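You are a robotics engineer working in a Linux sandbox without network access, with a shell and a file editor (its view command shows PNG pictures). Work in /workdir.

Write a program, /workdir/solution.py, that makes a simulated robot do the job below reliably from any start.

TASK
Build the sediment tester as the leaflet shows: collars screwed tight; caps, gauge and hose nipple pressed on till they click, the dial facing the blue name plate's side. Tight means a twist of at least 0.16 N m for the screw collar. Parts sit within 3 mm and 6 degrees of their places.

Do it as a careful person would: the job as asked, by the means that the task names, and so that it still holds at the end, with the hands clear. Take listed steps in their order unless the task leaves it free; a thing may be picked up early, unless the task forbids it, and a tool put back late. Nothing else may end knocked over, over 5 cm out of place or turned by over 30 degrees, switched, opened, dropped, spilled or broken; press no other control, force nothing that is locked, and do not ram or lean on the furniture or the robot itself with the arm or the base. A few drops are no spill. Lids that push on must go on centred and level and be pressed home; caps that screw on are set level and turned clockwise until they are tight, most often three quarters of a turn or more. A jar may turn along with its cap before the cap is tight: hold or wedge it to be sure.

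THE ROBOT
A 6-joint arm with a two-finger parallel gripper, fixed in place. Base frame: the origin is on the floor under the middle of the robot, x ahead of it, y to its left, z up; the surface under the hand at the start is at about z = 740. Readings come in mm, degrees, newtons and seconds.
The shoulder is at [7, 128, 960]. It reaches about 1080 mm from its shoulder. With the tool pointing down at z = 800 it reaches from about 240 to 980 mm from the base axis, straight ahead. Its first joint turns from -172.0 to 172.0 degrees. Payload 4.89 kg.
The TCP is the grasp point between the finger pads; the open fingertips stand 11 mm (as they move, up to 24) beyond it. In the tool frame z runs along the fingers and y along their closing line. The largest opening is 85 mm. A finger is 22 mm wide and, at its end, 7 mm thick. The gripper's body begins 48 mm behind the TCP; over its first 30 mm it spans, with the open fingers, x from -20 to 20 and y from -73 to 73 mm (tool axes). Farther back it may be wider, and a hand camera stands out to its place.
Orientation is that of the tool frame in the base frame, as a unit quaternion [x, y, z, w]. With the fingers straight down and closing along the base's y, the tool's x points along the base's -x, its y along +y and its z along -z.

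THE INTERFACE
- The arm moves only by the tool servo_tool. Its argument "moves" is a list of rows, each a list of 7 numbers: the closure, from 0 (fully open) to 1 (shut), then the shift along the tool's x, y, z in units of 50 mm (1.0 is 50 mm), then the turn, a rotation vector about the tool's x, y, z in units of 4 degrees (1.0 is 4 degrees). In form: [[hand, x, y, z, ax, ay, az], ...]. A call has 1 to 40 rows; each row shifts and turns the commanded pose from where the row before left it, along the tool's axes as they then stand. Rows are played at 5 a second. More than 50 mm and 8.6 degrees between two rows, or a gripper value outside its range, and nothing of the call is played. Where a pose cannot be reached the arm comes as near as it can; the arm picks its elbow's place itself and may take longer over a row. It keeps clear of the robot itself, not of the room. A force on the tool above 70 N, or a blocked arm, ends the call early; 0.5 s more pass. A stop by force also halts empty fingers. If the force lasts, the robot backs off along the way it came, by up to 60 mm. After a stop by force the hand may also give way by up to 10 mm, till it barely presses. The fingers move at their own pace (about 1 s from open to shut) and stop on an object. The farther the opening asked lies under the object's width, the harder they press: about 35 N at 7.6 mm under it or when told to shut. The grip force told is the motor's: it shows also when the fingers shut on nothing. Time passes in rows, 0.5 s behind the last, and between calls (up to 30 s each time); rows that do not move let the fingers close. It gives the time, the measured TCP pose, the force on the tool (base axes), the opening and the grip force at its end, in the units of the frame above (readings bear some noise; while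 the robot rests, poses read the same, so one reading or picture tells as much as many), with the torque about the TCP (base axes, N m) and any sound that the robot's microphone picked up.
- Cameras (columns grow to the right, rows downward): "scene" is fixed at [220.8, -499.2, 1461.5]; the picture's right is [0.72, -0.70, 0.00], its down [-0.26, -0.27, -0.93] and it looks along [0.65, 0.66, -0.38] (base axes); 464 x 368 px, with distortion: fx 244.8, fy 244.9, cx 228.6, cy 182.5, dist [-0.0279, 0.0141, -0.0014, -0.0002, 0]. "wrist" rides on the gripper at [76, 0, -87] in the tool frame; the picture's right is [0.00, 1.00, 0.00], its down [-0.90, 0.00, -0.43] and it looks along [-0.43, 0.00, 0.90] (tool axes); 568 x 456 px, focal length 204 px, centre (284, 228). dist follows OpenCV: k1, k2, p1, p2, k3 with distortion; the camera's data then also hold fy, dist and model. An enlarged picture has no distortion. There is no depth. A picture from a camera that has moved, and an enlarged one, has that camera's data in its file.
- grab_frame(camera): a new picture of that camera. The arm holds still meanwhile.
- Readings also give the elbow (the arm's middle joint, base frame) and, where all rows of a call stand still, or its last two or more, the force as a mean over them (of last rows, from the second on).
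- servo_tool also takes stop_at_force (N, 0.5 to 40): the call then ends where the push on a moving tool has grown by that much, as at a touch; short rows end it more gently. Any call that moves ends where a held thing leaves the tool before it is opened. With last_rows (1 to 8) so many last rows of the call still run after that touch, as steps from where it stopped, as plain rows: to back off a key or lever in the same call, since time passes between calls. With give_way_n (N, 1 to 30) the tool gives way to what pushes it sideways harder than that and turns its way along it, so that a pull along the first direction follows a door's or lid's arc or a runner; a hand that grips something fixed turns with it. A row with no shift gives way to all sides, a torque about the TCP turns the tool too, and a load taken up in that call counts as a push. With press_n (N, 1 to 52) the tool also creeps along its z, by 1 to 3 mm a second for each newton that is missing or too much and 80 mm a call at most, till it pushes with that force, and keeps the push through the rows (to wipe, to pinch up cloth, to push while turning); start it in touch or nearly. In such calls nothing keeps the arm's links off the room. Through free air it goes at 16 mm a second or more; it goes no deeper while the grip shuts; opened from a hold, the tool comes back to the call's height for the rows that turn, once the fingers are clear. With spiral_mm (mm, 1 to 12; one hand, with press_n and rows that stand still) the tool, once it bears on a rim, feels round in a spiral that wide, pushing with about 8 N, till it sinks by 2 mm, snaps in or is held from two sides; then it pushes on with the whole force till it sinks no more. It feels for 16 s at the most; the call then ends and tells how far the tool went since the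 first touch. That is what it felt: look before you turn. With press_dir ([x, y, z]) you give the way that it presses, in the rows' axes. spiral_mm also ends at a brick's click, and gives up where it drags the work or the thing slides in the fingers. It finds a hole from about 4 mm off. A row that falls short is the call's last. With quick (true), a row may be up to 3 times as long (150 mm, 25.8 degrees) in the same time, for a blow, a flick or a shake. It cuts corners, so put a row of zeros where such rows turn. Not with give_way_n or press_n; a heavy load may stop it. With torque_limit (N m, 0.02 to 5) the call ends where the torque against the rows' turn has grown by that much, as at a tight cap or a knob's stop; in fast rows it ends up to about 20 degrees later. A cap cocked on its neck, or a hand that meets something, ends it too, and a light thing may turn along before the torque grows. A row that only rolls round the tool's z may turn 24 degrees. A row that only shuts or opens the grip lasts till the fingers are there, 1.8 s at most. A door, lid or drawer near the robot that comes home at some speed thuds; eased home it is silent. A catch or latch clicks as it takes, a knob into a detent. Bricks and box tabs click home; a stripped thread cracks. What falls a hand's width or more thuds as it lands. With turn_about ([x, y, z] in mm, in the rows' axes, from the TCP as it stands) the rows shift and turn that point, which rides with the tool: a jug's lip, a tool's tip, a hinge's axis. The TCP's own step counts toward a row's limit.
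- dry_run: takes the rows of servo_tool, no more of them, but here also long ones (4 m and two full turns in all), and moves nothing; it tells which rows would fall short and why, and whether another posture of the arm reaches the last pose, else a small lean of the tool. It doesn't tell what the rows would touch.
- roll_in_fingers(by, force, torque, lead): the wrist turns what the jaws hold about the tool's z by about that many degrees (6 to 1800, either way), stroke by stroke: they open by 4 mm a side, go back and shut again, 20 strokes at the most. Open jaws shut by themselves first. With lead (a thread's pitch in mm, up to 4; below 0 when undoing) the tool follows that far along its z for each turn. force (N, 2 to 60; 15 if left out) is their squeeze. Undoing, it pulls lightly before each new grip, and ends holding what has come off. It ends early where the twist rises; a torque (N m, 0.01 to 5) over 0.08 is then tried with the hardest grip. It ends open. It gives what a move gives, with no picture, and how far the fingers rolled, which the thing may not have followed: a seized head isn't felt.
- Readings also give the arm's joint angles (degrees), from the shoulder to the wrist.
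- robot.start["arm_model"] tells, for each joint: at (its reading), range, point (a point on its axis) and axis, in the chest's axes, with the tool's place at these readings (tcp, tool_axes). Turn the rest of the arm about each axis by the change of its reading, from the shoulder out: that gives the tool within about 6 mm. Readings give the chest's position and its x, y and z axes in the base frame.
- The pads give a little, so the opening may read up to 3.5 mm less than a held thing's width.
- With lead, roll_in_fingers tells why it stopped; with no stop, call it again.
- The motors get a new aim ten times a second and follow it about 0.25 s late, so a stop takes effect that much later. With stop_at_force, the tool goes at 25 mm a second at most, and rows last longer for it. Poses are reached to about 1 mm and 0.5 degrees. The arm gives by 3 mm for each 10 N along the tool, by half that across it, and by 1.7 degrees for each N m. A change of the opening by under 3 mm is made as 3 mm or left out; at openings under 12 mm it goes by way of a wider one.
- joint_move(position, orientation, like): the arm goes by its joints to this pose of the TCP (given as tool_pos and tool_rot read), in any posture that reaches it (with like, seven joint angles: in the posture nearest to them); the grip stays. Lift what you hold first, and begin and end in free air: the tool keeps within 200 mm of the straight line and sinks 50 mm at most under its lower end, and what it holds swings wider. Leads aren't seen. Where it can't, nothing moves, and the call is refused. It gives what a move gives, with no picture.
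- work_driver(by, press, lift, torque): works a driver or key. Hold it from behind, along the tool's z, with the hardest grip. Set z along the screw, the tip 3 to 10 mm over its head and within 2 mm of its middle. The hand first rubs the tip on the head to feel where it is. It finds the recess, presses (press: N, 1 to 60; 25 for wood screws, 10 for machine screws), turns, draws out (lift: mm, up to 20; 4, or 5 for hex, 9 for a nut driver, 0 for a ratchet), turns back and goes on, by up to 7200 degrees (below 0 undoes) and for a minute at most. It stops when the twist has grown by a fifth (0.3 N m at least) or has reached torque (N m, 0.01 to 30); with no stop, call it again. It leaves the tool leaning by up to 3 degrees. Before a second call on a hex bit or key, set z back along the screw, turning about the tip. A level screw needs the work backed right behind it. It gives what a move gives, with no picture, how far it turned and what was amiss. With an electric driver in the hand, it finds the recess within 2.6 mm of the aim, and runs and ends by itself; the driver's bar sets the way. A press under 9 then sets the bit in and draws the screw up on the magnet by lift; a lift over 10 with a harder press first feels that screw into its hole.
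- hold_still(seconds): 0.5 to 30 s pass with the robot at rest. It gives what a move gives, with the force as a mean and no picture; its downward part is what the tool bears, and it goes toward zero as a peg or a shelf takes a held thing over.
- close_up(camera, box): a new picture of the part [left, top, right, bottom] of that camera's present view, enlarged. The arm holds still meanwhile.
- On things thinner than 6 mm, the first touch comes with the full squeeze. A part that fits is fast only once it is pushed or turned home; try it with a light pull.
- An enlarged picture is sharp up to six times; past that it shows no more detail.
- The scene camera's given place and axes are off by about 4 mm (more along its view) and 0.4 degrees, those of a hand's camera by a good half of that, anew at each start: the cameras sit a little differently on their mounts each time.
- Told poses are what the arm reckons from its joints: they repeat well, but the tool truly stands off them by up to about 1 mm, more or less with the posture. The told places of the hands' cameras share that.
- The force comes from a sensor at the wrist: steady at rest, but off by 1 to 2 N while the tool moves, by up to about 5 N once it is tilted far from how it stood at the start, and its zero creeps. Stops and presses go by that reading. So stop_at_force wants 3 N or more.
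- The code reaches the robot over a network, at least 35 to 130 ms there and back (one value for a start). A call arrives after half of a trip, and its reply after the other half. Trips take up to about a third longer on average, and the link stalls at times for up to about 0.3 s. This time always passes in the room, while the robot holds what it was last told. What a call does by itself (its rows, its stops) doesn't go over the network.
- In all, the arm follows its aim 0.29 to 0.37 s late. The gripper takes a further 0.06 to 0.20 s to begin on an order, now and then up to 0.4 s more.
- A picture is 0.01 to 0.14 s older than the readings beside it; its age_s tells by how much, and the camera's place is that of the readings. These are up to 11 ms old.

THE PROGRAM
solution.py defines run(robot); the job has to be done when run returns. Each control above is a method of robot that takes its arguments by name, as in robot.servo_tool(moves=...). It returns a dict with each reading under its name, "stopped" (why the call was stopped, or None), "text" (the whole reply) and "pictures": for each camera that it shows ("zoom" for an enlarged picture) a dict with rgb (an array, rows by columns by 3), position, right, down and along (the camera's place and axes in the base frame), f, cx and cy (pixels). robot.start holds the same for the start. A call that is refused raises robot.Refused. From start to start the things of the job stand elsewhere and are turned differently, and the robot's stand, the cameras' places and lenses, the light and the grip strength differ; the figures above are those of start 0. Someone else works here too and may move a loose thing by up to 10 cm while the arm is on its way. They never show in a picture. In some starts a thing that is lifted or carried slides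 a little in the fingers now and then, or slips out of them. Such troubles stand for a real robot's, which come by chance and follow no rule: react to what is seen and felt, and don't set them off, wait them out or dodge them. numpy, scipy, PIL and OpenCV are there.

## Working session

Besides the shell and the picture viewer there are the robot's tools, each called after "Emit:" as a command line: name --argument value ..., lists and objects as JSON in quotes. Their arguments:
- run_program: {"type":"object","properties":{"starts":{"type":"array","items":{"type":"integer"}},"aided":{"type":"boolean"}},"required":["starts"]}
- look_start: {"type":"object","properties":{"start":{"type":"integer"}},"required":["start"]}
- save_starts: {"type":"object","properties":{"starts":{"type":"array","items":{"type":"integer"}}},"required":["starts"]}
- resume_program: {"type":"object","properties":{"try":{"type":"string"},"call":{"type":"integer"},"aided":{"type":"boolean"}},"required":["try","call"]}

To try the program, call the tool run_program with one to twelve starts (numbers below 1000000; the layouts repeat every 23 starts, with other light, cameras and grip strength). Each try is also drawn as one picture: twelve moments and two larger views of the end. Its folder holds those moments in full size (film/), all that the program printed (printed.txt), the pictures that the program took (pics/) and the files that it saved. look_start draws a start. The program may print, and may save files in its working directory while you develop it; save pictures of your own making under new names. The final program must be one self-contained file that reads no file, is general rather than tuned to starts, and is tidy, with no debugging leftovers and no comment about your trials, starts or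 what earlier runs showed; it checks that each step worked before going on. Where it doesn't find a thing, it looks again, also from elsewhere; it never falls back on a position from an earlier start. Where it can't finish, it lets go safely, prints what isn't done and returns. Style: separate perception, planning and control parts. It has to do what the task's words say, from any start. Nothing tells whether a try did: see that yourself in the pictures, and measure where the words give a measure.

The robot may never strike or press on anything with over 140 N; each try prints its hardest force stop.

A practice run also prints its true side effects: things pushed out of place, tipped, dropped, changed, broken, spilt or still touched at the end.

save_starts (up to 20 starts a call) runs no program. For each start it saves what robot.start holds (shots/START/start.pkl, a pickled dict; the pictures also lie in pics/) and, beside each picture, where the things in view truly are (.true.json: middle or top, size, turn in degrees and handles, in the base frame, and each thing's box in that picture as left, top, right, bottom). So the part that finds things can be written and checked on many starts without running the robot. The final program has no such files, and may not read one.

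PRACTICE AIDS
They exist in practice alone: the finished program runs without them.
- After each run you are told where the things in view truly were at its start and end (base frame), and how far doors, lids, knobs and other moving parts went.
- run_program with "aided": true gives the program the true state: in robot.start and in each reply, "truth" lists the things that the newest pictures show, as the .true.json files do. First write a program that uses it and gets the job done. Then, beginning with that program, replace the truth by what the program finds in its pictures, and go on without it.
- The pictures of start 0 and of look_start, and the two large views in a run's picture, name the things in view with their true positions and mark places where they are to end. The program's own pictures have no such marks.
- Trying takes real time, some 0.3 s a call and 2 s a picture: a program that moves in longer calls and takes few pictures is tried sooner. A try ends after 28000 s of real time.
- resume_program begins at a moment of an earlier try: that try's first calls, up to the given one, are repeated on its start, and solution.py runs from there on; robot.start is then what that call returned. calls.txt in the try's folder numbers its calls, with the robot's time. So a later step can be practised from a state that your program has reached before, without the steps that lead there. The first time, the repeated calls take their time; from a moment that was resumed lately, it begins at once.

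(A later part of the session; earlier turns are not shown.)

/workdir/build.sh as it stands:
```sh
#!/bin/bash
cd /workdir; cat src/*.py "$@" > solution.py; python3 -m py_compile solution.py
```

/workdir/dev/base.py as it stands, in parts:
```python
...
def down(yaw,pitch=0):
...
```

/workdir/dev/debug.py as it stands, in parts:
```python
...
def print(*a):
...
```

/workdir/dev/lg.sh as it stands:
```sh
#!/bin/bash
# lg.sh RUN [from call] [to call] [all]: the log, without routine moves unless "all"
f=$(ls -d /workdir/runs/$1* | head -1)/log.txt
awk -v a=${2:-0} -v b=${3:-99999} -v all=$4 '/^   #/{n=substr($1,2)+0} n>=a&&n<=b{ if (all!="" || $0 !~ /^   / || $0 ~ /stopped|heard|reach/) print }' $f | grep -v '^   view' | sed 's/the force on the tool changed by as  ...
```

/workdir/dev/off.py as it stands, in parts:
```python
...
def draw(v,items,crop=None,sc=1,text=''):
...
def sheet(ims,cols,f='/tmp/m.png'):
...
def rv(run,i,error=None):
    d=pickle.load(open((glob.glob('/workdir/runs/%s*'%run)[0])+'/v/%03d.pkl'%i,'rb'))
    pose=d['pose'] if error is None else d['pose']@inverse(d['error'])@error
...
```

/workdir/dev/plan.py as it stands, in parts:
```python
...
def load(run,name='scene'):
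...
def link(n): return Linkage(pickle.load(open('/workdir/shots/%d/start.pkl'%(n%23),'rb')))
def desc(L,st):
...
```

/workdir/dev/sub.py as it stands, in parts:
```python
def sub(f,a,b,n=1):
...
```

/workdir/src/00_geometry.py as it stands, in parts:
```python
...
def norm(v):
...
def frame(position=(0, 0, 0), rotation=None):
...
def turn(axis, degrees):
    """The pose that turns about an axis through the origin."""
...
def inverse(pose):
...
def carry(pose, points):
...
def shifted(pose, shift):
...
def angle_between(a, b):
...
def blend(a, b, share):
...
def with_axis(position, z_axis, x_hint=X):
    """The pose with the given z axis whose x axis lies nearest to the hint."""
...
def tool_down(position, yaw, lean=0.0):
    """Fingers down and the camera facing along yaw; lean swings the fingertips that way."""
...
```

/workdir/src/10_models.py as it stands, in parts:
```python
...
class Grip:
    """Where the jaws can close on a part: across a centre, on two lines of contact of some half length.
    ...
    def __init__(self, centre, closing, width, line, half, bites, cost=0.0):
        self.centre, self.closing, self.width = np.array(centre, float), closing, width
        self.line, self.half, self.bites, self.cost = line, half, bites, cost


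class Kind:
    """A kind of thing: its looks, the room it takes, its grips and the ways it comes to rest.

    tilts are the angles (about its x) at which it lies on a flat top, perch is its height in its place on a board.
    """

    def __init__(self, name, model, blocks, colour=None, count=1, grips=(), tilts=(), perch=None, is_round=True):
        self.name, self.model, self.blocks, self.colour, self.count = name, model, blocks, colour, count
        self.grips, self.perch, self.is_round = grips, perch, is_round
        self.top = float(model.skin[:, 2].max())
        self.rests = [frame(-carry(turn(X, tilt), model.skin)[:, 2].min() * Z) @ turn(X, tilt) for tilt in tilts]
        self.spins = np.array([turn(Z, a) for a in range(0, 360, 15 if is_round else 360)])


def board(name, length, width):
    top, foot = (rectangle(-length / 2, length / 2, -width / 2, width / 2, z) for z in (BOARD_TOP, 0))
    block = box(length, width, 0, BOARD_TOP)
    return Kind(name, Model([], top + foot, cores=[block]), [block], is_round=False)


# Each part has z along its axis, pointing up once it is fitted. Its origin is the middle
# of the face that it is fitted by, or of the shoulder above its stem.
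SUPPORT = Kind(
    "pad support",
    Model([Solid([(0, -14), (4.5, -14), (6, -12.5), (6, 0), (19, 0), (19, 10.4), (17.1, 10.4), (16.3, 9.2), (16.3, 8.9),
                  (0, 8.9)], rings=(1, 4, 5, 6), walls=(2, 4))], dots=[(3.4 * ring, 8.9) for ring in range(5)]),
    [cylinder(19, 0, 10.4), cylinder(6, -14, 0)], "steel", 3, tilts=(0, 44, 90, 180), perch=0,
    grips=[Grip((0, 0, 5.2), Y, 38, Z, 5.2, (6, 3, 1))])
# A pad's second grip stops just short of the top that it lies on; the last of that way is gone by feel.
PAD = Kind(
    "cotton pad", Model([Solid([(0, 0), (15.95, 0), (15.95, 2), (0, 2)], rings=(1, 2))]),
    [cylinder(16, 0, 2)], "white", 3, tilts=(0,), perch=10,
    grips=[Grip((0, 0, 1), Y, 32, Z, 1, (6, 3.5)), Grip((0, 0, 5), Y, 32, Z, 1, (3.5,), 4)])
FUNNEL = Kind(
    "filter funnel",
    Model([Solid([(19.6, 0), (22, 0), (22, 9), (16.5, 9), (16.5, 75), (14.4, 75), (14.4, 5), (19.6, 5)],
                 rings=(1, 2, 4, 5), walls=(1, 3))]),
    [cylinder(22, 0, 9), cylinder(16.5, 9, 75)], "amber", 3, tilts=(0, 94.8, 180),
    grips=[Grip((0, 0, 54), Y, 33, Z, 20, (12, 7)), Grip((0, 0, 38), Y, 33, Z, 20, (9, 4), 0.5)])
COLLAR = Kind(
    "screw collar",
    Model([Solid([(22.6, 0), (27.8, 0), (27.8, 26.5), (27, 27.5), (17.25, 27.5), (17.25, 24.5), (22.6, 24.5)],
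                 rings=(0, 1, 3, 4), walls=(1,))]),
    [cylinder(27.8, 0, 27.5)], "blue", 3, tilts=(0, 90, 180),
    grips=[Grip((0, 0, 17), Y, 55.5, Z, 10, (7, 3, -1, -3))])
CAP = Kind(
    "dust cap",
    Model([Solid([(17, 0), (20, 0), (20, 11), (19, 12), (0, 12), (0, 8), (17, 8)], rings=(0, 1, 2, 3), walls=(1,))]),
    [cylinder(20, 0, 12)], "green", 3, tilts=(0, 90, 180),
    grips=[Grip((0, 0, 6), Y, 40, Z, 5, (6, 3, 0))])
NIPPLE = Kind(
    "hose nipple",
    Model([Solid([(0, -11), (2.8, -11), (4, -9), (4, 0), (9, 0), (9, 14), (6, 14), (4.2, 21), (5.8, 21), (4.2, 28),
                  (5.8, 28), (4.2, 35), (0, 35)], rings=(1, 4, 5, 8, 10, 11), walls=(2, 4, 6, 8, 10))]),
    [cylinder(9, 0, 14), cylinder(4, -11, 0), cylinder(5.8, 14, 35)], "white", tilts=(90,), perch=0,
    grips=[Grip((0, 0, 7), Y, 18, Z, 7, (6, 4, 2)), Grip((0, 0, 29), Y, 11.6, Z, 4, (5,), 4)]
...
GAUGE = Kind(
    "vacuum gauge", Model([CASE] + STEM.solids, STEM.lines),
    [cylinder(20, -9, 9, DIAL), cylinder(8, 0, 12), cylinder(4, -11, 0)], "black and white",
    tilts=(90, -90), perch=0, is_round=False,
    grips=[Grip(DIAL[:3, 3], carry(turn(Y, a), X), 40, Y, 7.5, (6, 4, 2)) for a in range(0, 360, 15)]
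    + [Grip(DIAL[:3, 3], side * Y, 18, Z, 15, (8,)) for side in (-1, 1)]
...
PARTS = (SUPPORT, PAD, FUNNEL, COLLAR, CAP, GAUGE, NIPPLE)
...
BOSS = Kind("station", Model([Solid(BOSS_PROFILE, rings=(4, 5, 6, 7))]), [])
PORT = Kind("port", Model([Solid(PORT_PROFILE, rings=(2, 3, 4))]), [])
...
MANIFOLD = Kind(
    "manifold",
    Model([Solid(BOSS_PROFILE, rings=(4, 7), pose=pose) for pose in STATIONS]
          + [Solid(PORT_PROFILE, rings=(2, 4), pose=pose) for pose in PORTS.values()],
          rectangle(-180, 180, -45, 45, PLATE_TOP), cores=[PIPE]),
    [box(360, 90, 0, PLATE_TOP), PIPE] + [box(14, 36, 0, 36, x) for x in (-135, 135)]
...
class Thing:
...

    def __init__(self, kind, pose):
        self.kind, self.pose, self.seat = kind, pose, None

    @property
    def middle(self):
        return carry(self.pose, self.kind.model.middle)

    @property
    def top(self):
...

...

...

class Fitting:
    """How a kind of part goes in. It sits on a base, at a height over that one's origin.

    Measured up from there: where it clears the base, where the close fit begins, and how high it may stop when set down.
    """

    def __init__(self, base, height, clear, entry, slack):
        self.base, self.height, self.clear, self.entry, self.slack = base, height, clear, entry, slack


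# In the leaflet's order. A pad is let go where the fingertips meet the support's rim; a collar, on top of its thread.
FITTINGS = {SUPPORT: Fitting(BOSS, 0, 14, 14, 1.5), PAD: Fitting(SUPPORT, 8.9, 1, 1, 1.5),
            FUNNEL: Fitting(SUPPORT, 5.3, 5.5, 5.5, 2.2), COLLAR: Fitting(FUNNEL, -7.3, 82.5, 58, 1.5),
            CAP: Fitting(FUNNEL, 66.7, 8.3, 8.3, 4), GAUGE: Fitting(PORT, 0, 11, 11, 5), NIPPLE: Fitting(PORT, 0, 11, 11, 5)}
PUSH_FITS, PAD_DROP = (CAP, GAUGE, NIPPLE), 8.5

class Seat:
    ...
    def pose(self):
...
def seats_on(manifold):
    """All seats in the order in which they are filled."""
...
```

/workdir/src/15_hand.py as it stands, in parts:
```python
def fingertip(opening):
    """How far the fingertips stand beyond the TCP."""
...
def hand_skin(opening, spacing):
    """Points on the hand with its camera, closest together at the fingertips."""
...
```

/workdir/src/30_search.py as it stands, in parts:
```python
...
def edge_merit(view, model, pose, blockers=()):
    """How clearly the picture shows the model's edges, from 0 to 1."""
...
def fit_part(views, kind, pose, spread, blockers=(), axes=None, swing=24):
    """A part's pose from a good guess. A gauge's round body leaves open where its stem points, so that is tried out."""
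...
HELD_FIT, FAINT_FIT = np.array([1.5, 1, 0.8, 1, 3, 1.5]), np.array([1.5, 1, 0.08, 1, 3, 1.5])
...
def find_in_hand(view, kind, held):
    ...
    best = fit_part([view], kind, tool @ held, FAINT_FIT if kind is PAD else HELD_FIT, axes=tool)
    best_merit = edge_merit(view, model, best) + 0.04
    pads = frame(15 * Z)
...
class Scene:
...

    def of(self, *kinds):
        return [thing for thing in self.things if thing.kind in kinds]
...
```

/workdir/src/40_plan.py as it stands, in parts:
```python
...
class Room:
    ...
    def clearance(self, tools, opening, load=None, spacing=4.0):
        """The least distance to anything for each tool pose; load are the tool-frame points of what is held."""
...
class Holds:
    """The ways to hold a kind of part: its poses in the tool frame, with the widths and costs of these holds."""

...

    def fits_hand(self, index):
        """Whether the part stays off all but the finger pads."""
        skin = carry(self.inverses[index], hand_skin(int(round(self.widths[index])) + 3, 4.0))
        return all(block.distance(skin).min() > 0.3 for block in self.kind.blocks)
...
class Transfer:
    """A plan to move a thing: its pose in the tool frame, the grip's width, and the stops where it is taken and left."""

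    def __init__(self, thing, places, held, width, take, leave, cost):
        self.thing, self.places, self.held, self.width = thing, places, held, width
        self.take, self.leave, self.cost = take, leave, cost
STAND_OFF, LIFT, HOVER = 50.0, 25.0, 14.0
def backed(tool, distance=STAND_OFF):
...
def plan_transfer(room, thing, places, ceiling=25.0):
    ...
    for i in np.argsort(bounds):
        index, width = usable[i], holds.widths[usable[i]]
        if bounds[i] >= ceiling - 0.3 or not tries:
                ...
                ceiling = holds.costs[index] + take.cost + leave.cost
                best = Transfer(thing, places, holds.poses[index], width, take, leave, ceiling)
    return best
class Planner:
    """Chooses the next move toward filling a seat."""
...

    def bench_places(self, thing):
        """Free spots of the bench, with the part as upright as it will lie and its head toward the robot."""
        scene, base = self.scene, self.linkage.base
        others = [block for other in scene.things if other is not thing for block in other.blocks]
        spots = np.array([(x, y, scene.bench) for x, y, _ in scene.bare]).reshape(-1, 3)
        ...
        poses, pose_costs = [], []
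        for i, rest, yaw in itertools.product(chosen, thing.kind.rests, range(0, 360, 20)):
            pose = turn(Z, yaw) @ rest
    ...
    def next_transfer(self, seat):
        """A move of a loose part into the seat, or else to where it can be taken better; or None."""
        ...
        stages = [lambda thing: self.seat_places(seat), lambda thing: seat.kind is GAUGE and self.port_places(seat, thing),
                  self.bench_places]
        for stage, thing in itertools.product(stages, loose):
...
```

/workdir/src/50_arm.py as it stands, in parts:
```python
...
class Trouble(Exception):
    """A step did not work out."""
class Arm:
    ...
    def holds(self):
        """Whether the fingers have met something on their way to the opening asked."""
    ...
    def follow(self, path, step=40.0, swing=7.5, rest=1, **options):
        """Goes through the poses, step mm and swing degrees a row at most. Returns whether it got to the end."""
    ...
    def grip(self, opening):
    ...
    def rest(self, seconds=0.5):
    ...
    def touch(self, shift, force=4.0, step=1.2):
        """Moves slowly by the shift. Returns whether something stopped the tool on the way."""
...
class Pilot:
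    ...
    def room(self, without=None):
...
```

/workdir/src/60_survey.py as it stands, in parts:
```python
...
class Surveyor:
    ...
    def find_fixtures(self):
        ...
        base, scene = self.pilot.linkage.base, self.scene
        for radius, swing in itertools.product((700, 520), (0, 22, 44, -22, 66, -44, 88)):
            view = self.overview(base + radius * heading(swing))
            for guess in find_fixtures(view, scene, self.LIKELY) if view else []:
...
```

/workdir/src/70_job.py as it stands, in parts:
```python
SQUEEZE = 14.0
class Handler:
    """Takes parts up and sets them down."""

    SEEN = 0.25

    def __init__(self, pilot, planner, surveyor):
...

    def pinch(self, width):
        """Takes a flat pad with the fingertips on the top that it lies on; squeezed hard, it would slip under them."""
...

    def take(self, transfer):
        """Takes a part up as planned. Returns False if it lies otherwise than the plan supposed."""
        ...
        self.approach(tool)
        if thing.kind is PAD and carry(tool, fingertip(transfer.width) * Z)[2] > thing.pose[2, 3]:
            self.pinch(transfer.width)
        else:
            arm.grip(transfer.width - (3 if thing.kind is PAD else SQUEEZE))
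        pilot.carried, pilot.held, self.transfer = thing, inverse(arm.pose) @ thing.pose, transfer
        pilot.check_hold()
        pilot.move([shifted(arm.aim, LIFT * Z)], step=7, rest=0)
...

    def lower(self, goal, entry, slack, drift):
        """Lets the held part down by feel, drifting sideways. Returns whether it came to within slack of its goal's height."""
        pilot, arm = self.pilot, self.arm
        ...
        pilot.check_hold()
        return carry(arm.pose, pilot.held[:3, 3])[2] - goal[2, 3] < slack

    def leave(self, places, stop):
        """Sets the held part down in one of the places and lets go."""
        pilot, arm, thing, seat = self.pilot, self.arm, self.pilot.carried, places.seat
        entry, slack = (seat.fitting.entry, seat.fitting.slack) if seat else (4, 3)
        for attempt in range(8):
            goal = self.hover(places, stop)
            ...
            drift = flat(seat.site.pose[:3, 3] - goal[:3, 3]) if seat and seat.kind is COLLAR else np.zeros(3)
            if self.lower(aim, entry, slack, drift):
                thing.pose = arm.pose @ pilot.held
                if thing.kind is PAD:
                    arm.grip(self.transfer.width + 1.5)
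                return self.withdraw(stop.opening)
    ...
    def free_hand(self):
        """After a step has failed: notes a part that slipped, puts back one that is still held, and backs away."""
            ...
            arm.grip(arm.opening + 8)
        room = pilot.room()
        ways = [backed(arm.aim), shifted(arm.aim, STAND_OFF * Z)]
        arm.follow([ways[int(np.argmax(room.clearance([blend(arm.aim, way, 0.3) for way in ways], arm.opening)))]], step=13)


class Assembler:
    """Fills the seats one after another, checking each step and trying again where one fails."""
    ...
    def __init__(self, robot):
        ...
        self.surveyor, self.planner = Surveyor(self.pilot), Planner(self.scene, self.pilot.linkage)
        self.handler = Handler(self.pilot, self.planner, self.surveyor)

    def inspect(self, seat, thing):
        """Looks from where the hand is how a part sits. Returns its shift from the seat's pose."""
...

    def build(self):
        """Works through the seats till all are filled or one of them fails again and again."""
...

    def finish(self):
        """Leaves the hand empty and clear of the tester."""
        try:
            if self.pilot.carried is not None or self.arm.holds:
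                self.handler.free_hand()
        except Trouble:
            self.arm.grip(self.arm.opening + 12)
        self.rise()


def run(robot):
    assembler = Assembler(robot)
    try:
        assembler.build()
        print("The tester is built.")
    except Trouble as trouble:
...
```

```bash
cd /workdir
cat dev/sub.py; python3 - <<'EOF'
import sys; sys.path.insert(0,'dev')
from sub import sub
m='src/10_models.py'
sub(m,'''        self.line, self.half, self.bites, self.cost = line, half, bites, cost

''','''        self.line, self.half, self.bites, self.cost = line, half, bites, cost

    def tools(self):
        """The tool's poses in the part's frame, with their costs."""
        for side, pitch in itertools.product((1, -1), np.arange(0, 360, 7.5)):
            axes = with_axis(self.centre, side * self.closing, Z) @ turn(Z, pitch) @ turn(X, 90)
            contact = np.linspace(-self.half, self.half, 21)[:, None] * (self.line @ axes[:3, :3])
            for (rank, bite), offset in itertools.product(enumerate(self.bites), (0, -5, 5)):
                on_pad = (np.abs(contact[:, 0] - offset) < 10) & (contact[:, 2] < bite - 1.5) & (contact[:, 2] > bite - 36)
                overlap = 2 * self.half * on_pad.mean()
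                if overlap >= min(3.0, 1.9 * self.half):
                    yield (axes @ frame((offset, 0, bite - fingertip(self.width))),
                           self.cost + 8 / min(overlap, 20) + 0.1 * rank + 0.15 * abs(offset))


class Nip:
    """A grip for a thin disc on a flat top. The fingers' ends are bevelled, so they lean and catch it with a corner.

    The corners stop just short of the top; the last of that way is gone by feel.
    """

    def __init__(self, width):
        self.width = width

    def tools(self):
        for side, (lean, cost) in itertools.product((1, -1), ((48, 5), (42, 8), (54, 5), (35, 11))):
            yield tool_down(2 * Z, 0, side * lean) @ frame((-11 * side, 0, -fingertip(self.width))), cost

''')
sub(m,'''# A pad's second grip stops just short of the top that it lies on; the last of that way is gone by feel.
''','')
sub(m,'''    grips=[Grip((0, 0, 1), Y, 32, Z, 1, (6, 3.5)), Grip((0, 0, 5), Y, 32, Z, 1, (3.5,), 4)])''','''    grips=[Grip((0, 0, 1), Y, 32, Z, 1, (3.5,)), Nip(32)])''')
sub(m,'''    Measured up from there: where it clears the base, where the close fit begins, and how high it may stop when set down.
    """

    def __init__(self, base, height, clear, entry, slack):
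        self.base, self.height, self.clear, self.entry, self.slack = base, height, clear, entry, slack
''','''    Measured up from there: where it clears the base and where the close fit begins.
    """

    def __init__(self, base, height, clear, entry):
        self.base, self.height, self.clear, self.entry = base, height, clear, entry
''')
sub(m,'''FITTINGS = {SUPPORT: Fitting(BOSS, 0, 14, 14, 1.5), PAD: Fitting(SUPPORT, 8.9, 1, 1, 1.5),
            FUNNEL: Fitting(SUPPORT, 5.3, 5.5, 5.5, 2.2), COLLAR: Fitting(FUNNEL, -7.3, 82.5, 58, 1.5),
            CAP: Fitting(FUNNEL, 66.7, 8.3, 8.3, 4), GAUGE: Fitting(PORT, 0, 11, 11, 5), NIPPLE: Fitting(PORT, 0, 11, 11, 5)}
PUSH_FITS, PAD_DROP = (CAP, GAUGE, NIPPLE), 8.5''','''FITTINGS = {SUPPORT: Fitting(BOSS, 0, 14, 14), PAD: Fitting(SUPPORT, 8.9, 1, 1), FUNNEL: Fitting(SUPPORT, 5.3, 5.5, 5.5),
            COLLAR: Fitting(FUNNEL, -7.3, 82.5, 58), CAP: Fitting(FUNNEL, 66.7, 8.3, 8.3),
            GAUGE: Fitting(PORT, 0, 11, 11), NIPPLE: Fitting(PORT, 0, 11, 11)}
PUSH_FITS, PAD_DROP = (CAP, GAUGE, NIPPLE), 6.5''')
p='src/40_plan.py'
s=open(p).read()
a=s.index('    """The ways to hold a kind of part'); b=s.index('    def fits_hand')
s=s[:a]+'''    """The ways to hold a kind of part: its poses in the tool frame, with the grips and costs of these holds."""

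    def __init__(self, kind):
        self.kind = kind
        self.grips, tools, costs = zip(*((grip, *tool) for grip in kind.grips for tool in grip.tools()))
        self.inverses, self.poses, self.costs = np.array(tools), np.linalg.inv(tools), np.array(costs)

'''+s[b:]
open(p,'w').write(s)
sub(p,'hand_skin(int(round(self.widths[index])) + 3, 4.0)','hand_skin(int(round(self.grips[index].width)) + 3, 4.0)')
sub(p,'''the grip's width, and the stops where it is taken and left."""

    def __init__(self, thing, places, held, width, take, leave, cost):
        self.thing, self.places, self.held, self.width = thing, places, held, width''','''the grip, and the stops where it is taken and left."""

    def __init__(self, thing, places, held, grip, take, leave, cost):
        self.thing, self.places, self.held, self.grip = thing, places, held, grip''')
sub(p,'index, width = usable[i], holds.widths[usable[i]]','index, width = usable[i], holds.grips[usable[i]].width')
sub(p,'holds.poses[index], width, take, leave, ceiling)','holds.poses[index], holds.grips[index], take, leave, ceiling)')
sub(p,'''    def bench_places(self, thing):
        """Free spots of the bench, with the part as upright as it will lie and its head toward the robot."""
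        scene, base = self.scene, self.linkage.base
''','''    def bench_places(self, thing, most_tilt):
        """Free spots of the bench, with the part as upright as it will lie and its head toward the robot."""
        scene, base = self.scene, self.linkage.base
        rests = [rest for rest in thing.kind.rests if angle_between(rest[:3, 2], Z) < most_tilt]
''')
sub(p,'itertools.product(chosen, thing.kind.rests, range(0, 360, 20))','itertools.product(chosen, rests, range(0, 360, 20))')
sub(p,'''                  self.bench_places]''','''                  lambda thing: self.bench_places(thing, thing.tilt - 30), lambda thing: self.bench_places(thing, thing.tilt + 30)]''')
j='src/70_job.py'
s=open(j).read()
a=s.index('    def pinch'); b=s.index('    def take')
s=s[:a]+'''    def nip(self, thing, width):
        """Catches a flat pad with the fingers' corners on the top that it lies on. Returns its pose in the tool frame."""
        arm = self.arm
        for under in (2, 2.6, 1.5) * 2:
            arm.grip(width + 4.5)
            arm.touch(-7 * Z, 3, step=0.6)
            arm.grip(width - under)
            held = inverse(arm.pose) @ thing.pose
            arm.follow([shifted(arm.aim, 4 * Z)], step=1)
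            if arm.squeeze > 1.5:
                return held
        raise Trouble("the fingers slide off it")

'''+s[b:]
open(j,'w').write(s)
sub(j,'''        if thing.kind is PAD and carry(tool, fingertip(transfer.width) * Z)[2] > thing.pose[2, 3]:
            self.pinch(transfer.width)
        else:
            arm.grip(transfer.width - (3 if thing.kind is PAD else SQUEEZE))
        pilot.carried, pilot.held, self.transfer = thing, inverse(arm.pose) @ thing.pose, transfer
''','''        if isinstance(transfer.grip, Nip):
            pilot.held = self.nip(thing, transfer.grip.width)
        else:
            arm.grip(transfer.grip.width - (3 if thing.kind is PAD else SQUEEZE))
            pilot.held = inverse(arm.pose) @ thing.pose
        pilot.carried, self.transfer = thing, transfer
''')
sub(j,'arm.grip(self.transfer.width + 1.5)','arm.grip(self.transfer.grip.width + 1.5)')
sub(j,'''    def lower(self, goal, entry, slack, drift):
        """Lets the held part down by feel, drifting sideways. Returns whether it came to within slack of its goal's height."""''','''    def lower(self, goal, entry, drift):
        """Lets the held part down by feel, drifting sideways. Returns whether it came down to about its goal."""''')
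sub(j,'''[2] - goal[2, 3] < slack''','''[2] - goal[2, 3] < max(3.3, 0.45 * min(entry, 11))''')
sub(j,'''        entry, slack = (seat.fitting.entry, seat.fitting.slack) if seat else (4, 3)
''','')
sub(j,'if self.lower(aim, entry, slack, drift):','if self.lower(aim, seat.fitting.entry if seat else 4, drift):')
EOF
grep -n "PAD_DROP\|\.width" src/*.py | head -20; grep -h "^LOWER" runs/03[0-4]*/log.txt | head -60 | cut -c1-70 | paste - - 
```

```text
def sub(f,a,b,n=1):
    f='/workdir/'+f if f[0]!='/' else f
    s=open(f).read(); assert s.count(a)>=1,(f,a); open(f,'w').write(s.replace(a,b) if n==0 else s.replace(a,b,n))
src/10_models.py:142:        self.centre, self.closing, self.width = np.array(centre, float), closing, width
src/10_models.py:154:                    yield (axes @ frame((offset, 0, bite - fingertip(self.width))),
src/10_models.py:165:        self.width = width
src/10_models.py:169:            yield tool_down(2 * Z, 0, side * lean) @ frame((-11 * side, 0, -fingertip(self.width))), cost
src/10_models.py:306:PUSH_FITS, PAD_DROP = (CAP, GAUGE, NIPPLE), 6.5
src/40_plan.py:154:        skin = carry(self.inverses[index], hand_skin(int(round(self.grips[index].width)) + 3, 4.0))
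src/40_plan.py:239:        index, width = usable[i], holds.grips[usable[i]].width
src/40_plan.py:265:        pose = shifted(seat.pose, PAD_DROP * (seat.kind is PAD) * Z)
src/70_job.py:51:            pilot.held = self.nip(thing, transfer.grip.width)
src/70_job.py:53:            arm.grip(transfer.grip.width - (3 if thing.kind is PAD else SQUEEZE))
src/70_job.py:121:                    arm.grip(self.transfer.grip.width + 1.5)
LOWER True [0.25 0.32 0.41] F [0.3 0.  0.8]	LOWER True [ 0.4  -0.02  0.79] F [0.1 0.  0.6]
LOWER True [ 0.29 -0.33 -4.8 ] F [ 0.1 -0.3  0.4]	LOWER True [ 0.27 -0.1  -6.54] F [-0.4  0.4  2.8]
LOWER True [ 0.51 -0.07 -6.37] F [-0.9 -0.4  3.3]	LOWER True [-0.08 -0.33  1.11] F [-0.2  0.   0.6]
LOWER True [-0.01  0.45  0.9 ] F [-0.2 -0.3  0.5]	LOWER True [-0.31 -0.28  0.89] F [ 0.  -0.7  1.1]
LOWER True [0.23 0.3  0.89] F [-0.4  0.8  0.5]	LOWER True [-0.01  0.49  1.01] F [-0.4 -0.3  0.7]
LOWER False [-0.04 -1.24 13.96] F [-0.6 -0.5  0.2]	LOWER True [ 0.04 -1.4   0.65] F [ 0.2 -1.3  1. ]
LOWER True [ 0.38 -0.35 -0.39] F [-0.4  0.2  1.3]	LOWER True [0.06 0.06 1.78] F [ 0.1 -0.5  1.2]
LOWER True [0.52 0.25 0.86] F [ 0.  -0.4  1.4]	LOWER False [ 0.47 -0.16  6.89] F [ 0.6 -0.7  0.9]
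LOWER True [ 0.45 -0.19  1.31] F [ 0.4 -0.6  1.8]	LOWER True [-0.54 -0.08 -0.49] F [ 0.8 -0.3  1. ]
LOWER True [ 0.36 -0.33  0.75] F [1.9 2.2 3.7]	LOWER True [ 0.23 -0.02 -0.1 ] F [ 0.2 -0.2  1.9]
LOWER False [-0.54 -0.04  6.8 ] F [-1.8  0.4 -1.7]	LOWER True [-0.79 -0.11  1.42] F [-2.4 -0.3 -2.1]
LOWER True [-0.05 -0.01  1.31] F [-0.6  0.5  0.9]	LOWER True [ 0.26 -0.4  -0.46] F [-0.3  0.2  0.2]
LOWER True [-0.    0.09  0.81] F [ 0.1 -0.2  0.1]	LOWER True [-0.07  0.06 -6.47] F [-1.   0.   3.3]
LOWER True [ 0.43 -0.14  0.29] F [0.5 0.2 0.8]	LOWER False [-0.08 -0.26  1.87] F [ 0.3 -0.1  0.9]
LOWER True [-0.26  0.13  1.46] F [0.1 0.  1.2]	LOWER True [-0.21  0.05  0.74] F [-0.1  0.   1. ]
LOWER True [-0.37  0.14  0.77] F [ 0.2 -0.1  0.8]	LOWER True [-0.23  0.07  0.85] F [-0.1  0.2  1.3]
LOWER True [-0.45 -0.12  0.36] F [-0.1  0.3  0.6]	LOWER True [-0.25  0.01  0.34] F [ 0.1 -0.2  1. ]
LOWER True [0.37 0.51 1.05] F [ 0.1 -0.1  1.2]	LOWER True [0.17 0.16 0.11] F [ 0.  -0.1  0.8]
```

```bash
cd /workdir; python3 - <<'EOF'
import sys; sys.path.insert(0,'dev')
from sub import sub
j='src/70_job.py'
sub(j,'''[2] - goal[2, 3] < max(3.3, 0.45 * min(entry, 11))''','''[2] - goal[2, 3] < self.SLACK''')
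sub(j,'    SEEN = 0.25\n','    SEEN, SLACK = 0.25, 4.0\n')
sub(j,'''        room = pilot.room()
        ways = [backed(arm.aim), shifted(arm.aim, STAND_OFF * Z)]
        arm.follow([ways[int(np.argmax(room.clearance([blend(arm.aim, way, 0.3) for way in ways], arm.opening)))]], step=13)
''','''        room = pilot.room()
        if room.clearance([arm.aim], arm.opening)[0] < 20 or arm.reply["stopped"]:
            ways = [backed(arm.aim), shifted(arm.aim, STAND_OFF * Z)]
            gaps = room.clearance([blend(arm.aim, way, 0.3) for way in ways], arm.opening)
            arm.follow([ways[int(np.argmax(gaps))]], step=13, stop_at_force=15)
''')
sub(j,' or arm.reply["stopped"]:',':')
s=open(j).read()
a=s.index('    def build'); b=s.index('    def finish')
s=s[:a]+'''    def attempt(self, name, step, *arguments):
        """Does a step, first getting the hand free if the last one has failed."""
        try:
            if self.troubled:
                self.handler.free_hand()
            self.troubled = False
            step(*arguments)
        except (Trouble, self.arm.robot.Refused) as trouble:
            print("%s: %s" % (name, trouble))
            self.troubled = True

    def build(self):
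        """Works through the seats till all are filled or one of them fails again and again."""
        for _ in range(3):
            if not self.scene.seats:
                self.attempt("survey", self.prepare)
        while self.scene.open_seats and self.scene.open_seats[0].tries < self.TRIES:
            seat = self.scene.open_seats[0]
            seat.tries += 1
            self.attempt(seat.kind.name, self.fill, seat)

'''+s[b:]
a=s.index('    def finish')
s=s[:a]+'''    def finish(self):
        """Leaves the hand empty and clear of the tester."""
        self.attempt("backing away", self.rise)
        if self.arm.holds:
            self.arm.grip(self.arm.opening + 12)


def run(robot):
    assembler = Assembler(robot)
    assembler.build()
    assembler.finish()
    scene = assembler.scene
    left = [seat.kind.name for seat in scene.open_seats] if scene.seats else [kind.name for kind in PARTS]
    print("Not fitted: %s." % ", ".join(left) if left else "The tester is built.")
'''
open(j,'w').write(s)
sub(j,'''        self.handler = Handler(self.pilot, self.planner, self.surveyor)
''','''        self.handler = Handler(self.pilot, self.planner, self.surveyor)
        self.troubled = False
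''')
sub('src/30_search.py','''    def of(self, *kinds):''','''    @property
    def open_seats(self):
        return [seat for seat in self.seats if not seat.done]

    def of(self, *kinds):''')
sub('src/60_survey.py','''        for radius, swing in itertools.product((700, 520), (0, 22, 44, -22, 66, -44, 88)):
''','''        scene.things = []
        for radius, swing in itertools.product((700, 520), (0, 22, 44, -22, 66, -44, 88)):
''')
EOF
cat dev/off.py | head -20; python3 dev/mk.py tries=8; cat > /tmp/t.py <<'EOF'
import sys; sys.path.insert(0,'/workdir/dev')
from plan import *
s,d=load('034_start6','s00'); L=link(6)
P=Planner(s,L); seats=seats_on(s.of(MANIFOLD)[0])
def run(t,seat):
    for o in s.of(t.kind): o.seat=None if o is t else 1
    for n in range(4):
        t0=time.time(); p=P.next_transfer(seat)
        if not p: print('NONE'); return
        print('%-13s %s tilt %3.0f %.1fs %s H %s %s | %s | %s'%(t.kind.name,np.round(t.middle),t.tilt,time.time()-t0,'seat' if p.places.final else 'park',np.round(p.held[:3,3]),np.round(p.held[:3,2],1),desc(L,p.take),desc(L,p.leave)))
        t.pose=p.leave.tool@p.held
        if p.places.final: return
bare=s.bare[np.argmin(np.linalg.norm(s.bare[:,:2]-[520,150],axis=1))]
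for kind,i in ((SUPPORT,0),(PAD,3),(FUNNEL,6),(COLLAR,9),(CAP,12)):
    t=s.of(kind)[0]
    for rest in kind.rests:
        t.pose=frame(bare)@turn(Z,70)@rest; run(t,seats[i]); print()
    for k in range(3):
        o=s.of(kind)[k]; o.pose=shifted(seats[i+k].pose,-5.9*Z*(kind is COLLAR)); o.seat=seats[i+k]; seats[i+k].stack[kind]=o
EOF
python3 /tmp/t.py
```

```text
import sys,glob,pickle,json
G={}
exec(compile(''.join(open(f).read() for f in sorted(glob.glob('/workdir/src/*.py'))),'solution','exec'),G)
globals().update(G)
np.set_printoptions(precision=2,suppress=True,linewidth=150)
def oldview(n,d='runs/006_start0',dt=(1.5,-.8,3.1)):
    p=pickle.load(open(f'/workdir/{d}/{n}.pkl','rb')); t,R=p['tool']
    return View(p['rgb'],frame(p['position']+R@np.array(dt),np.column_stack([p['right'],p['down'],p['along']])),p['f'],p['cx'],p['cy'],frame(t,R),p['w'])
def draw(v,items,crop=None,sc=1,text=''):
    im=(255*(v.rgb[:,:,::-1]/255.)**.7).astype(np.uint8).copy()
    if sc!=1: im=cv2.resize(im,None,fx=sc,fy=sc,interpolation=cv2.INTER_CUBIC if sc>1 else cv2.INTER_AREA)
    for m,T in items:
        P,_=visible_edges(v,m,T)
        for u in (v.project(carry(T,P))+.5)*sc-.5:
            cv2.circle(im,tuple(np.round(u*8).astype(int)),6,(0,0,255),-1,cv2.LINE_AA,3)
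    if text: cv2.putText(im,text,(3,13),0,.45,(0,255,255))
    return im
def sheet(ims,cols,f='/tmp/m.png'):
    h=max(i.shape[0] for i in ims); w=max(i.shape[1] for i in ims)
    M=np.zeros(((len(ims)+cols-1)//cols*h,cols*w,3),np.uint8)
pad support   [560. 192. 752.] tilt   0 0.6s seat H [ 0. -0. 25.] [-0.  0. -1.] | lean  0 roll   -3 open 52 c 0.7 | lean  0 roll    4 open 52 c 1.7

pad support   [559. 192. 752.] tilt  44 0.6s seat H [ 0. -0. 25.] [-0.  0. -1.] | lean 44 roll   14 open 52 c 3.3 | lean  0 roll    4 open 52 c 1.7

pad support   [558. 193. 759.] tilt  90 1.3s seat H [ 8. -0. 26.] [-0.5  0.  -0.9] | lean 60 roll    9 open 52 c 5.6 | lean 30 roll    5 open 52 c 5.8

pad support   [560. 192. 752.] tilt 180 1.0s park H [ 2.  0. 17.] [ 0.5 -0.   0.9] | lean 30 roll   -4 open 52 c 5.8 | lean 60 roll    5 open 47 c 9.0
pad support   [642. 158. 759.] tilt  90 1.9s park H [-5. -0. 17.] [ 1.   0.  -0.1] | lean  7 roll   13 open 52 c 1.3 | lean 39 roll   -5 open 52 c 4.9
pad support   [642. 158. 752.] tilt  44 0.7s seat H [ 0. -0. 25.] [-0.  0. -1.] | lean 44 roll  157 open 52 c 4.4 | lean  0 roll    4 open 52 c 1.7

cotton pad    [560. 192. 741.] tilt   0 0.4s seat H [-12.   0.  24.] [ 0.7  0.  -0.7] | lean 48 roll   -2 open 46 c 4.8 | lean 48 roll   29 open 46 c 3.7

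filter funnel [560. 192. 777.] tilt   0 0.1s seat H [ 0. -0. 65.] [-0.  0. -1.] | lean  0 roll   -3 open 47 c 0.7 | lean  0 roll    4 open 47 c 0.7

filter funnel [595. 179. 760.] tilt  95 0.0s seat H [33. -0. 59.] [-0.6  0.  -0.8] | lean 57 roll   10 open 47 c 5.1 | lean 38 roll    5 open 47 c 4.9

filter funnel [560. 192. 777.] tilt 180 1.2s park H [ 47.   0. -11.] [-0.9 -0.   0.5] | lean 60 roll   16 open 47 c 5.3 | lean 25 roll -154 open 47 c 7.5
filter funnel [642. 158. 760.] tilt  95 0.1s seat H [-47.  -0.  43.] [ 0.9  0.  -0.5] | lean 35 roll   38 open 47 c 4.7 | lean 60 roll   31 open 47 c 5.3

screw collar  [560. 192. 754.] tilt   0 0.9s seat H [ 0. -0. 38.] [-0.  0. -1.] | lean  0 roll   -3 open 70 c 0.7 | lean  0 roll    4 open 70 c 1.4

screw collar  [573. 187. 768.] tilt  90 0.1s seat H [12. -0. 25.] [-0.7  0.  -0.7] | lean 45 roll   14 open 70 c 3.2 | lean 45 roll   96 open 70 c 6.4

screw collar  [560. 192. 754.] tilt 180 1.3s park H [-9.  0.  6.] [ 0.5 -0.   0.9] | lean 30 roll   -4 open 70 c 4.0 | lean 60 roll  -13 open 70 c 9.2
screw collar  [674.  86. 768.] tilt  90 0.1s seat H [-15.  -0.  21.] [ 0.9  0.  -0.5] | lean 30 roll  -39 open 70 c 3.8 | lean 60 roll  -75 open 70 c 5.5

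dust cap      [560. 192. 746.] tilt   0 0.8s seat H [ 0. -0. 25.] [-0.  0. -1.] | lean  0 roll   -3 open 54 c 1.4 | lean  0 roll    4 open 54 c 1.2

dust cap      [565. 190. 760.] tilt  90 0.5s seat H [-5. -0. 19.] [ 0.9  0.  -0.5] | lean 30 roll -162 open 54 c 4.3 | lean 60 roll   31 open 54 c 5.8

dust cap      [560. 192. 746.] tilt 180 1.4s park H [ 1.  0. 17.] [ 0.6 -0.   0.8] | lean 38 roll   -4 open 54 c 5.9 | lean 53 roll   15 open 49 c 8.1
dust cap      [642. 158. 760.] tilt  90 0.3s seat H [-5. -0. 19.] [ 0.9  0.  -0.5] | lean 30 roll   36 open 54 c 3.9 | lean 60 roll   31 open 54 c 5.8
```

```bash
cd /workdir; python3 dev/mk.py 029 0 last=4; nproc; free -g | head -2; df -h /workdir | tail -1; du -sh runs
```

```text
resume /workdir/runs/029_start0 call 64
2
               total        used        free      shared  buff/cache   available
Mem:               3           0           3           0           0           3
/dev/vda        252G  2.4G   79G   3% /
967M	runs
```

Emit:
resume_program --try "029_start0" --call 64

```text
start 0: the program ran to its end; ended at 257 s after 84 calls; force stops 0; side effects: none; picture: runs/040_start0/film.png
truly, at the start (base frame, mm): tester manifold middle [603.0, 293.0, 780.0], turned 59.0 degrees; pad support middle [361.0, 628.0, 752.0], turned 85.0 degrees; cotton pad middle [342.0, 446.0, 771.0], turned -43.0 degrees; filter funnel middle [869.0, 109.0, 797.0], turned -44.0 degrees; pad support middle [489.0, 505.0, 758.0], turned -43.0 degrees; cotton pad middle [391.0, 400.0, 771.0], turned -43.0 degrees; filter funnel middle [930.0, 49.0, 797.0], turned -44.0 degrees; pad support middle [584.0, 492.0, 752.0], turned 77.0 degrees; cotton pad middle [441.0, 353.0, 771.0], turned -43.0 degrees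; filter funnel middle [991.0, -10.0, 797.0], turned -44.0 degrees; screw collar middle [819.0, 57.0, 774.0], turned -44.0 degrees; dust cap middle [391.0, 499.0, 766.0], turned -43.0 degrees; screw collar middle [880.0, -2.0, 774.0], turned -44.0 degrees; dust cap middle [440.0, 452.0, 766.0], turned -43.0 degrees; screw collar middle [941.0, -62.0, 774.0], turned -44.0 degrees; dust cap middle [490.0, 406.0, 766.0], turned -43.0 degrees
truly, at the end (base frame, mm): tester manifold middle [603.0, 293.0, 780.0], turned 59.0 degrees; pad support middle [651.0, 370.0, 818.0], turned 54.0 degrees; cotton pad middle [342.0, 446.0, 771.0], turned -43.0 degrees; filter funnel middle [869.0, 109.0, 797.0], turned -44.0 degrees; pad support middle [556.0, 216.0, 818.0], turned -74.0 degrees; cotton pad middle [391.0, 400.0, 771.0], turned -43.0 degrees; filter funnel middle [930.0, 49.0, 797.0], turned -44.0 degrees; pad support middle [604.0, 293.0, 818.0], turned 28.0 degrees; cotton pad middle [603.0, 293.0, 830.0], turned -60.0 degrees; filter funnel middle [991.0, -10.0, 797.0], turned -44.0 degrees; screw collar middle [819.0, 57.0, 774.0], turned -44.0 degrees; dust cap middle [391.0, 499.0, 766.0], turned -43.0 degrees; screw collar middle [880.0, -2.0, 774.0], turned -44.0 degrees; dust cap middle [440.0, 452.0, 766.0], turned -43.0 degrees; screw collar middle [941.0, -62.0, 774.0], turned -44.0 degrees; dust cap middle [490.0, 406.0, 766.0], turned -43.0 degrees
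#148 'stop for development'
#148 views 60 real 190 cpu 6
```

```bash
cd /workdir; dev/lg.sh 040 | tail -12
```

```text
SEAT 3 cotton pad try 1 call 125 10:17:18 cpu 5
PLAN 0.6s cotton pad [441.6 354.9 771.8] tilt 0 dir 0 seat [0. -0. 21.] [-0. 0. -1.] | lean 0 roll -2 open 46 c 0.7 | lean 0 roll 2 open 46 c 1.6
SIGHT v57 cotton pad [441.3 354. 772.] tilt 0 dir -0 d [-0.3 -0.87 0.14] rot 0.0 m 0.75
STAND v58 pad support [604.03 293.45 820.91] d [-0.04 0.05 -0.15] axis [-0.1 -0.3] yaw 103.8 m 0.78
HAND v59 cotton pad [-1.54 0.24 22.56] d [-0.92 0.18 1.62] rot [-0.2 -1.1 -0.] m 0.64
STAND v59 pad support [604. 293.45 820.97] d [-0.03 0. 0.07] axis [0.1 -0.2] yaw 103.7 m 0.67
 #144 t252 [603.2 293.5 854.5] F [0.6 0.3 1.] Tw 0.01 w 32.1 20.1 stopped in row 10: FORCE
LOWER True [-0.43 0.1 -4.04] F [0.6 0.3 1.]
STAND v60 cotton pad [603.21 294.07 829.8] d [-0.81 0.66 -0.07] axis [-0.4 0.7] yaw 58.8 m 0.74
SEAT 4 cotton pad try 1 call 148 10:17:56 cpu 6
PRINT 'stop for development'
PRINT views 60 real 190 cpu 6
```

```bash
cd /workdir; cat > /tmp/t.py <<'EOF'
import sys; sys.path.insert(0,'/workdir/dev')
from off import *
import inspect
for run in ('040','029','034_start1','032'):
  d=glob.glob('/workdir/runs/%s*'%run)[0]
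  for f in sorted(glob.glob(d+'/v/*.rec')):
    with open(f,'rb') as h:
        while True:
            try: r=pickle.load(h)
            except EOFError: break
            if r['f']=='hand' and r['kind']=='cotton pad':
                v=rv(run,int(f[-7:-4])); tool=v.tool; held=r['held']
                a=fit_part([v],PAD,tool@held,FAINT_FIT,axes=tool); b=r['pose']
                print(run,f[-7:-4],(inverse(tool)@a)[:3,3]-held[:3,3],'%.2f'%edge_merit(v,PAD.model,a),(inverse(tool)@b)[:3,3]-held[:3,3],'%.2f'%edge_merit(v,PAD.model,b))
                if run=='040': sheet([draw(v,[(PAD.model,a)],sc=1.3),draw(v,[(PAD.model,b)],sc=1.3)],2)
EOF
grep -n "^def rv" -A6 dev/off.py; python3 /tmp/t.py
```

```text
23:def rv(run,i,error=None):
24-    d=pickle.load(open((glob.glob('/workdir/runs/%s*'%run)[0])+'/v/%03d.pkl'%i,'rb'))
25-    pose=d['pose'] if error is None else d['pose']@inverse(d['error'])@error
26-    v=View(cv2.imdecode(d['png'],1),pose,d['f'],*d['c'],d['tool'],d['w']); v.error=d['error']; v.id=i; return v
27-def survey(s):
28-    out=[]
29-    for f in sorted(glob.glob(f'/workdir/runs/005_start{s}/pics/*zoom.png')):
040 059 [0.22 0.17 0.01] 0.58 [-0.92  0.18  1.62] 0.64
034_start1 066 [-0.1  -0.11  0.01] 0.54 [-1.41 -0.24  1.93] 0.63
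```

View /tmp/m.png

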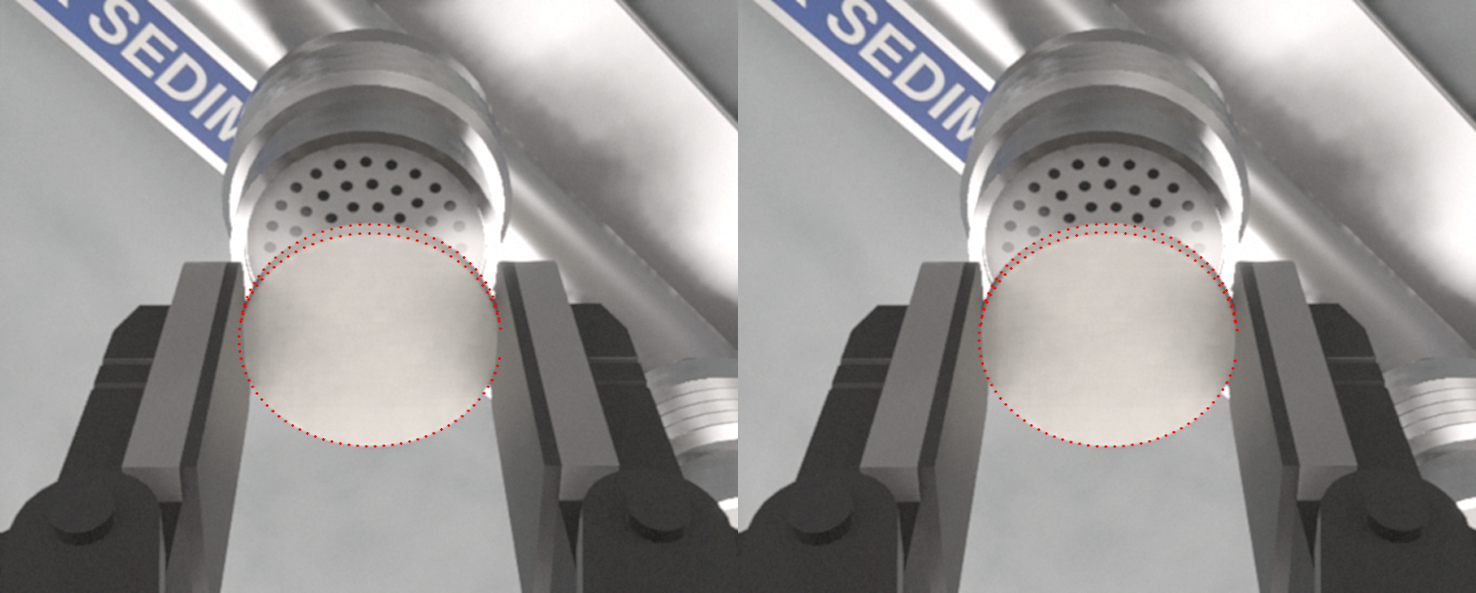

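```bash
cd /workdir; python3 - <<'EOF'
import sys; sys.path.insert(0,'dev')
from sub import sub
sub('src/30_search.py','best_merit = edge_merit(view, model, best) + 0.04','best_merit = edge_merit(view, model, best) + (0.16 if kind is PAD else 0.04)')
EOF
python3 dev/mk.py tries=8
```

```text
(no output)
```

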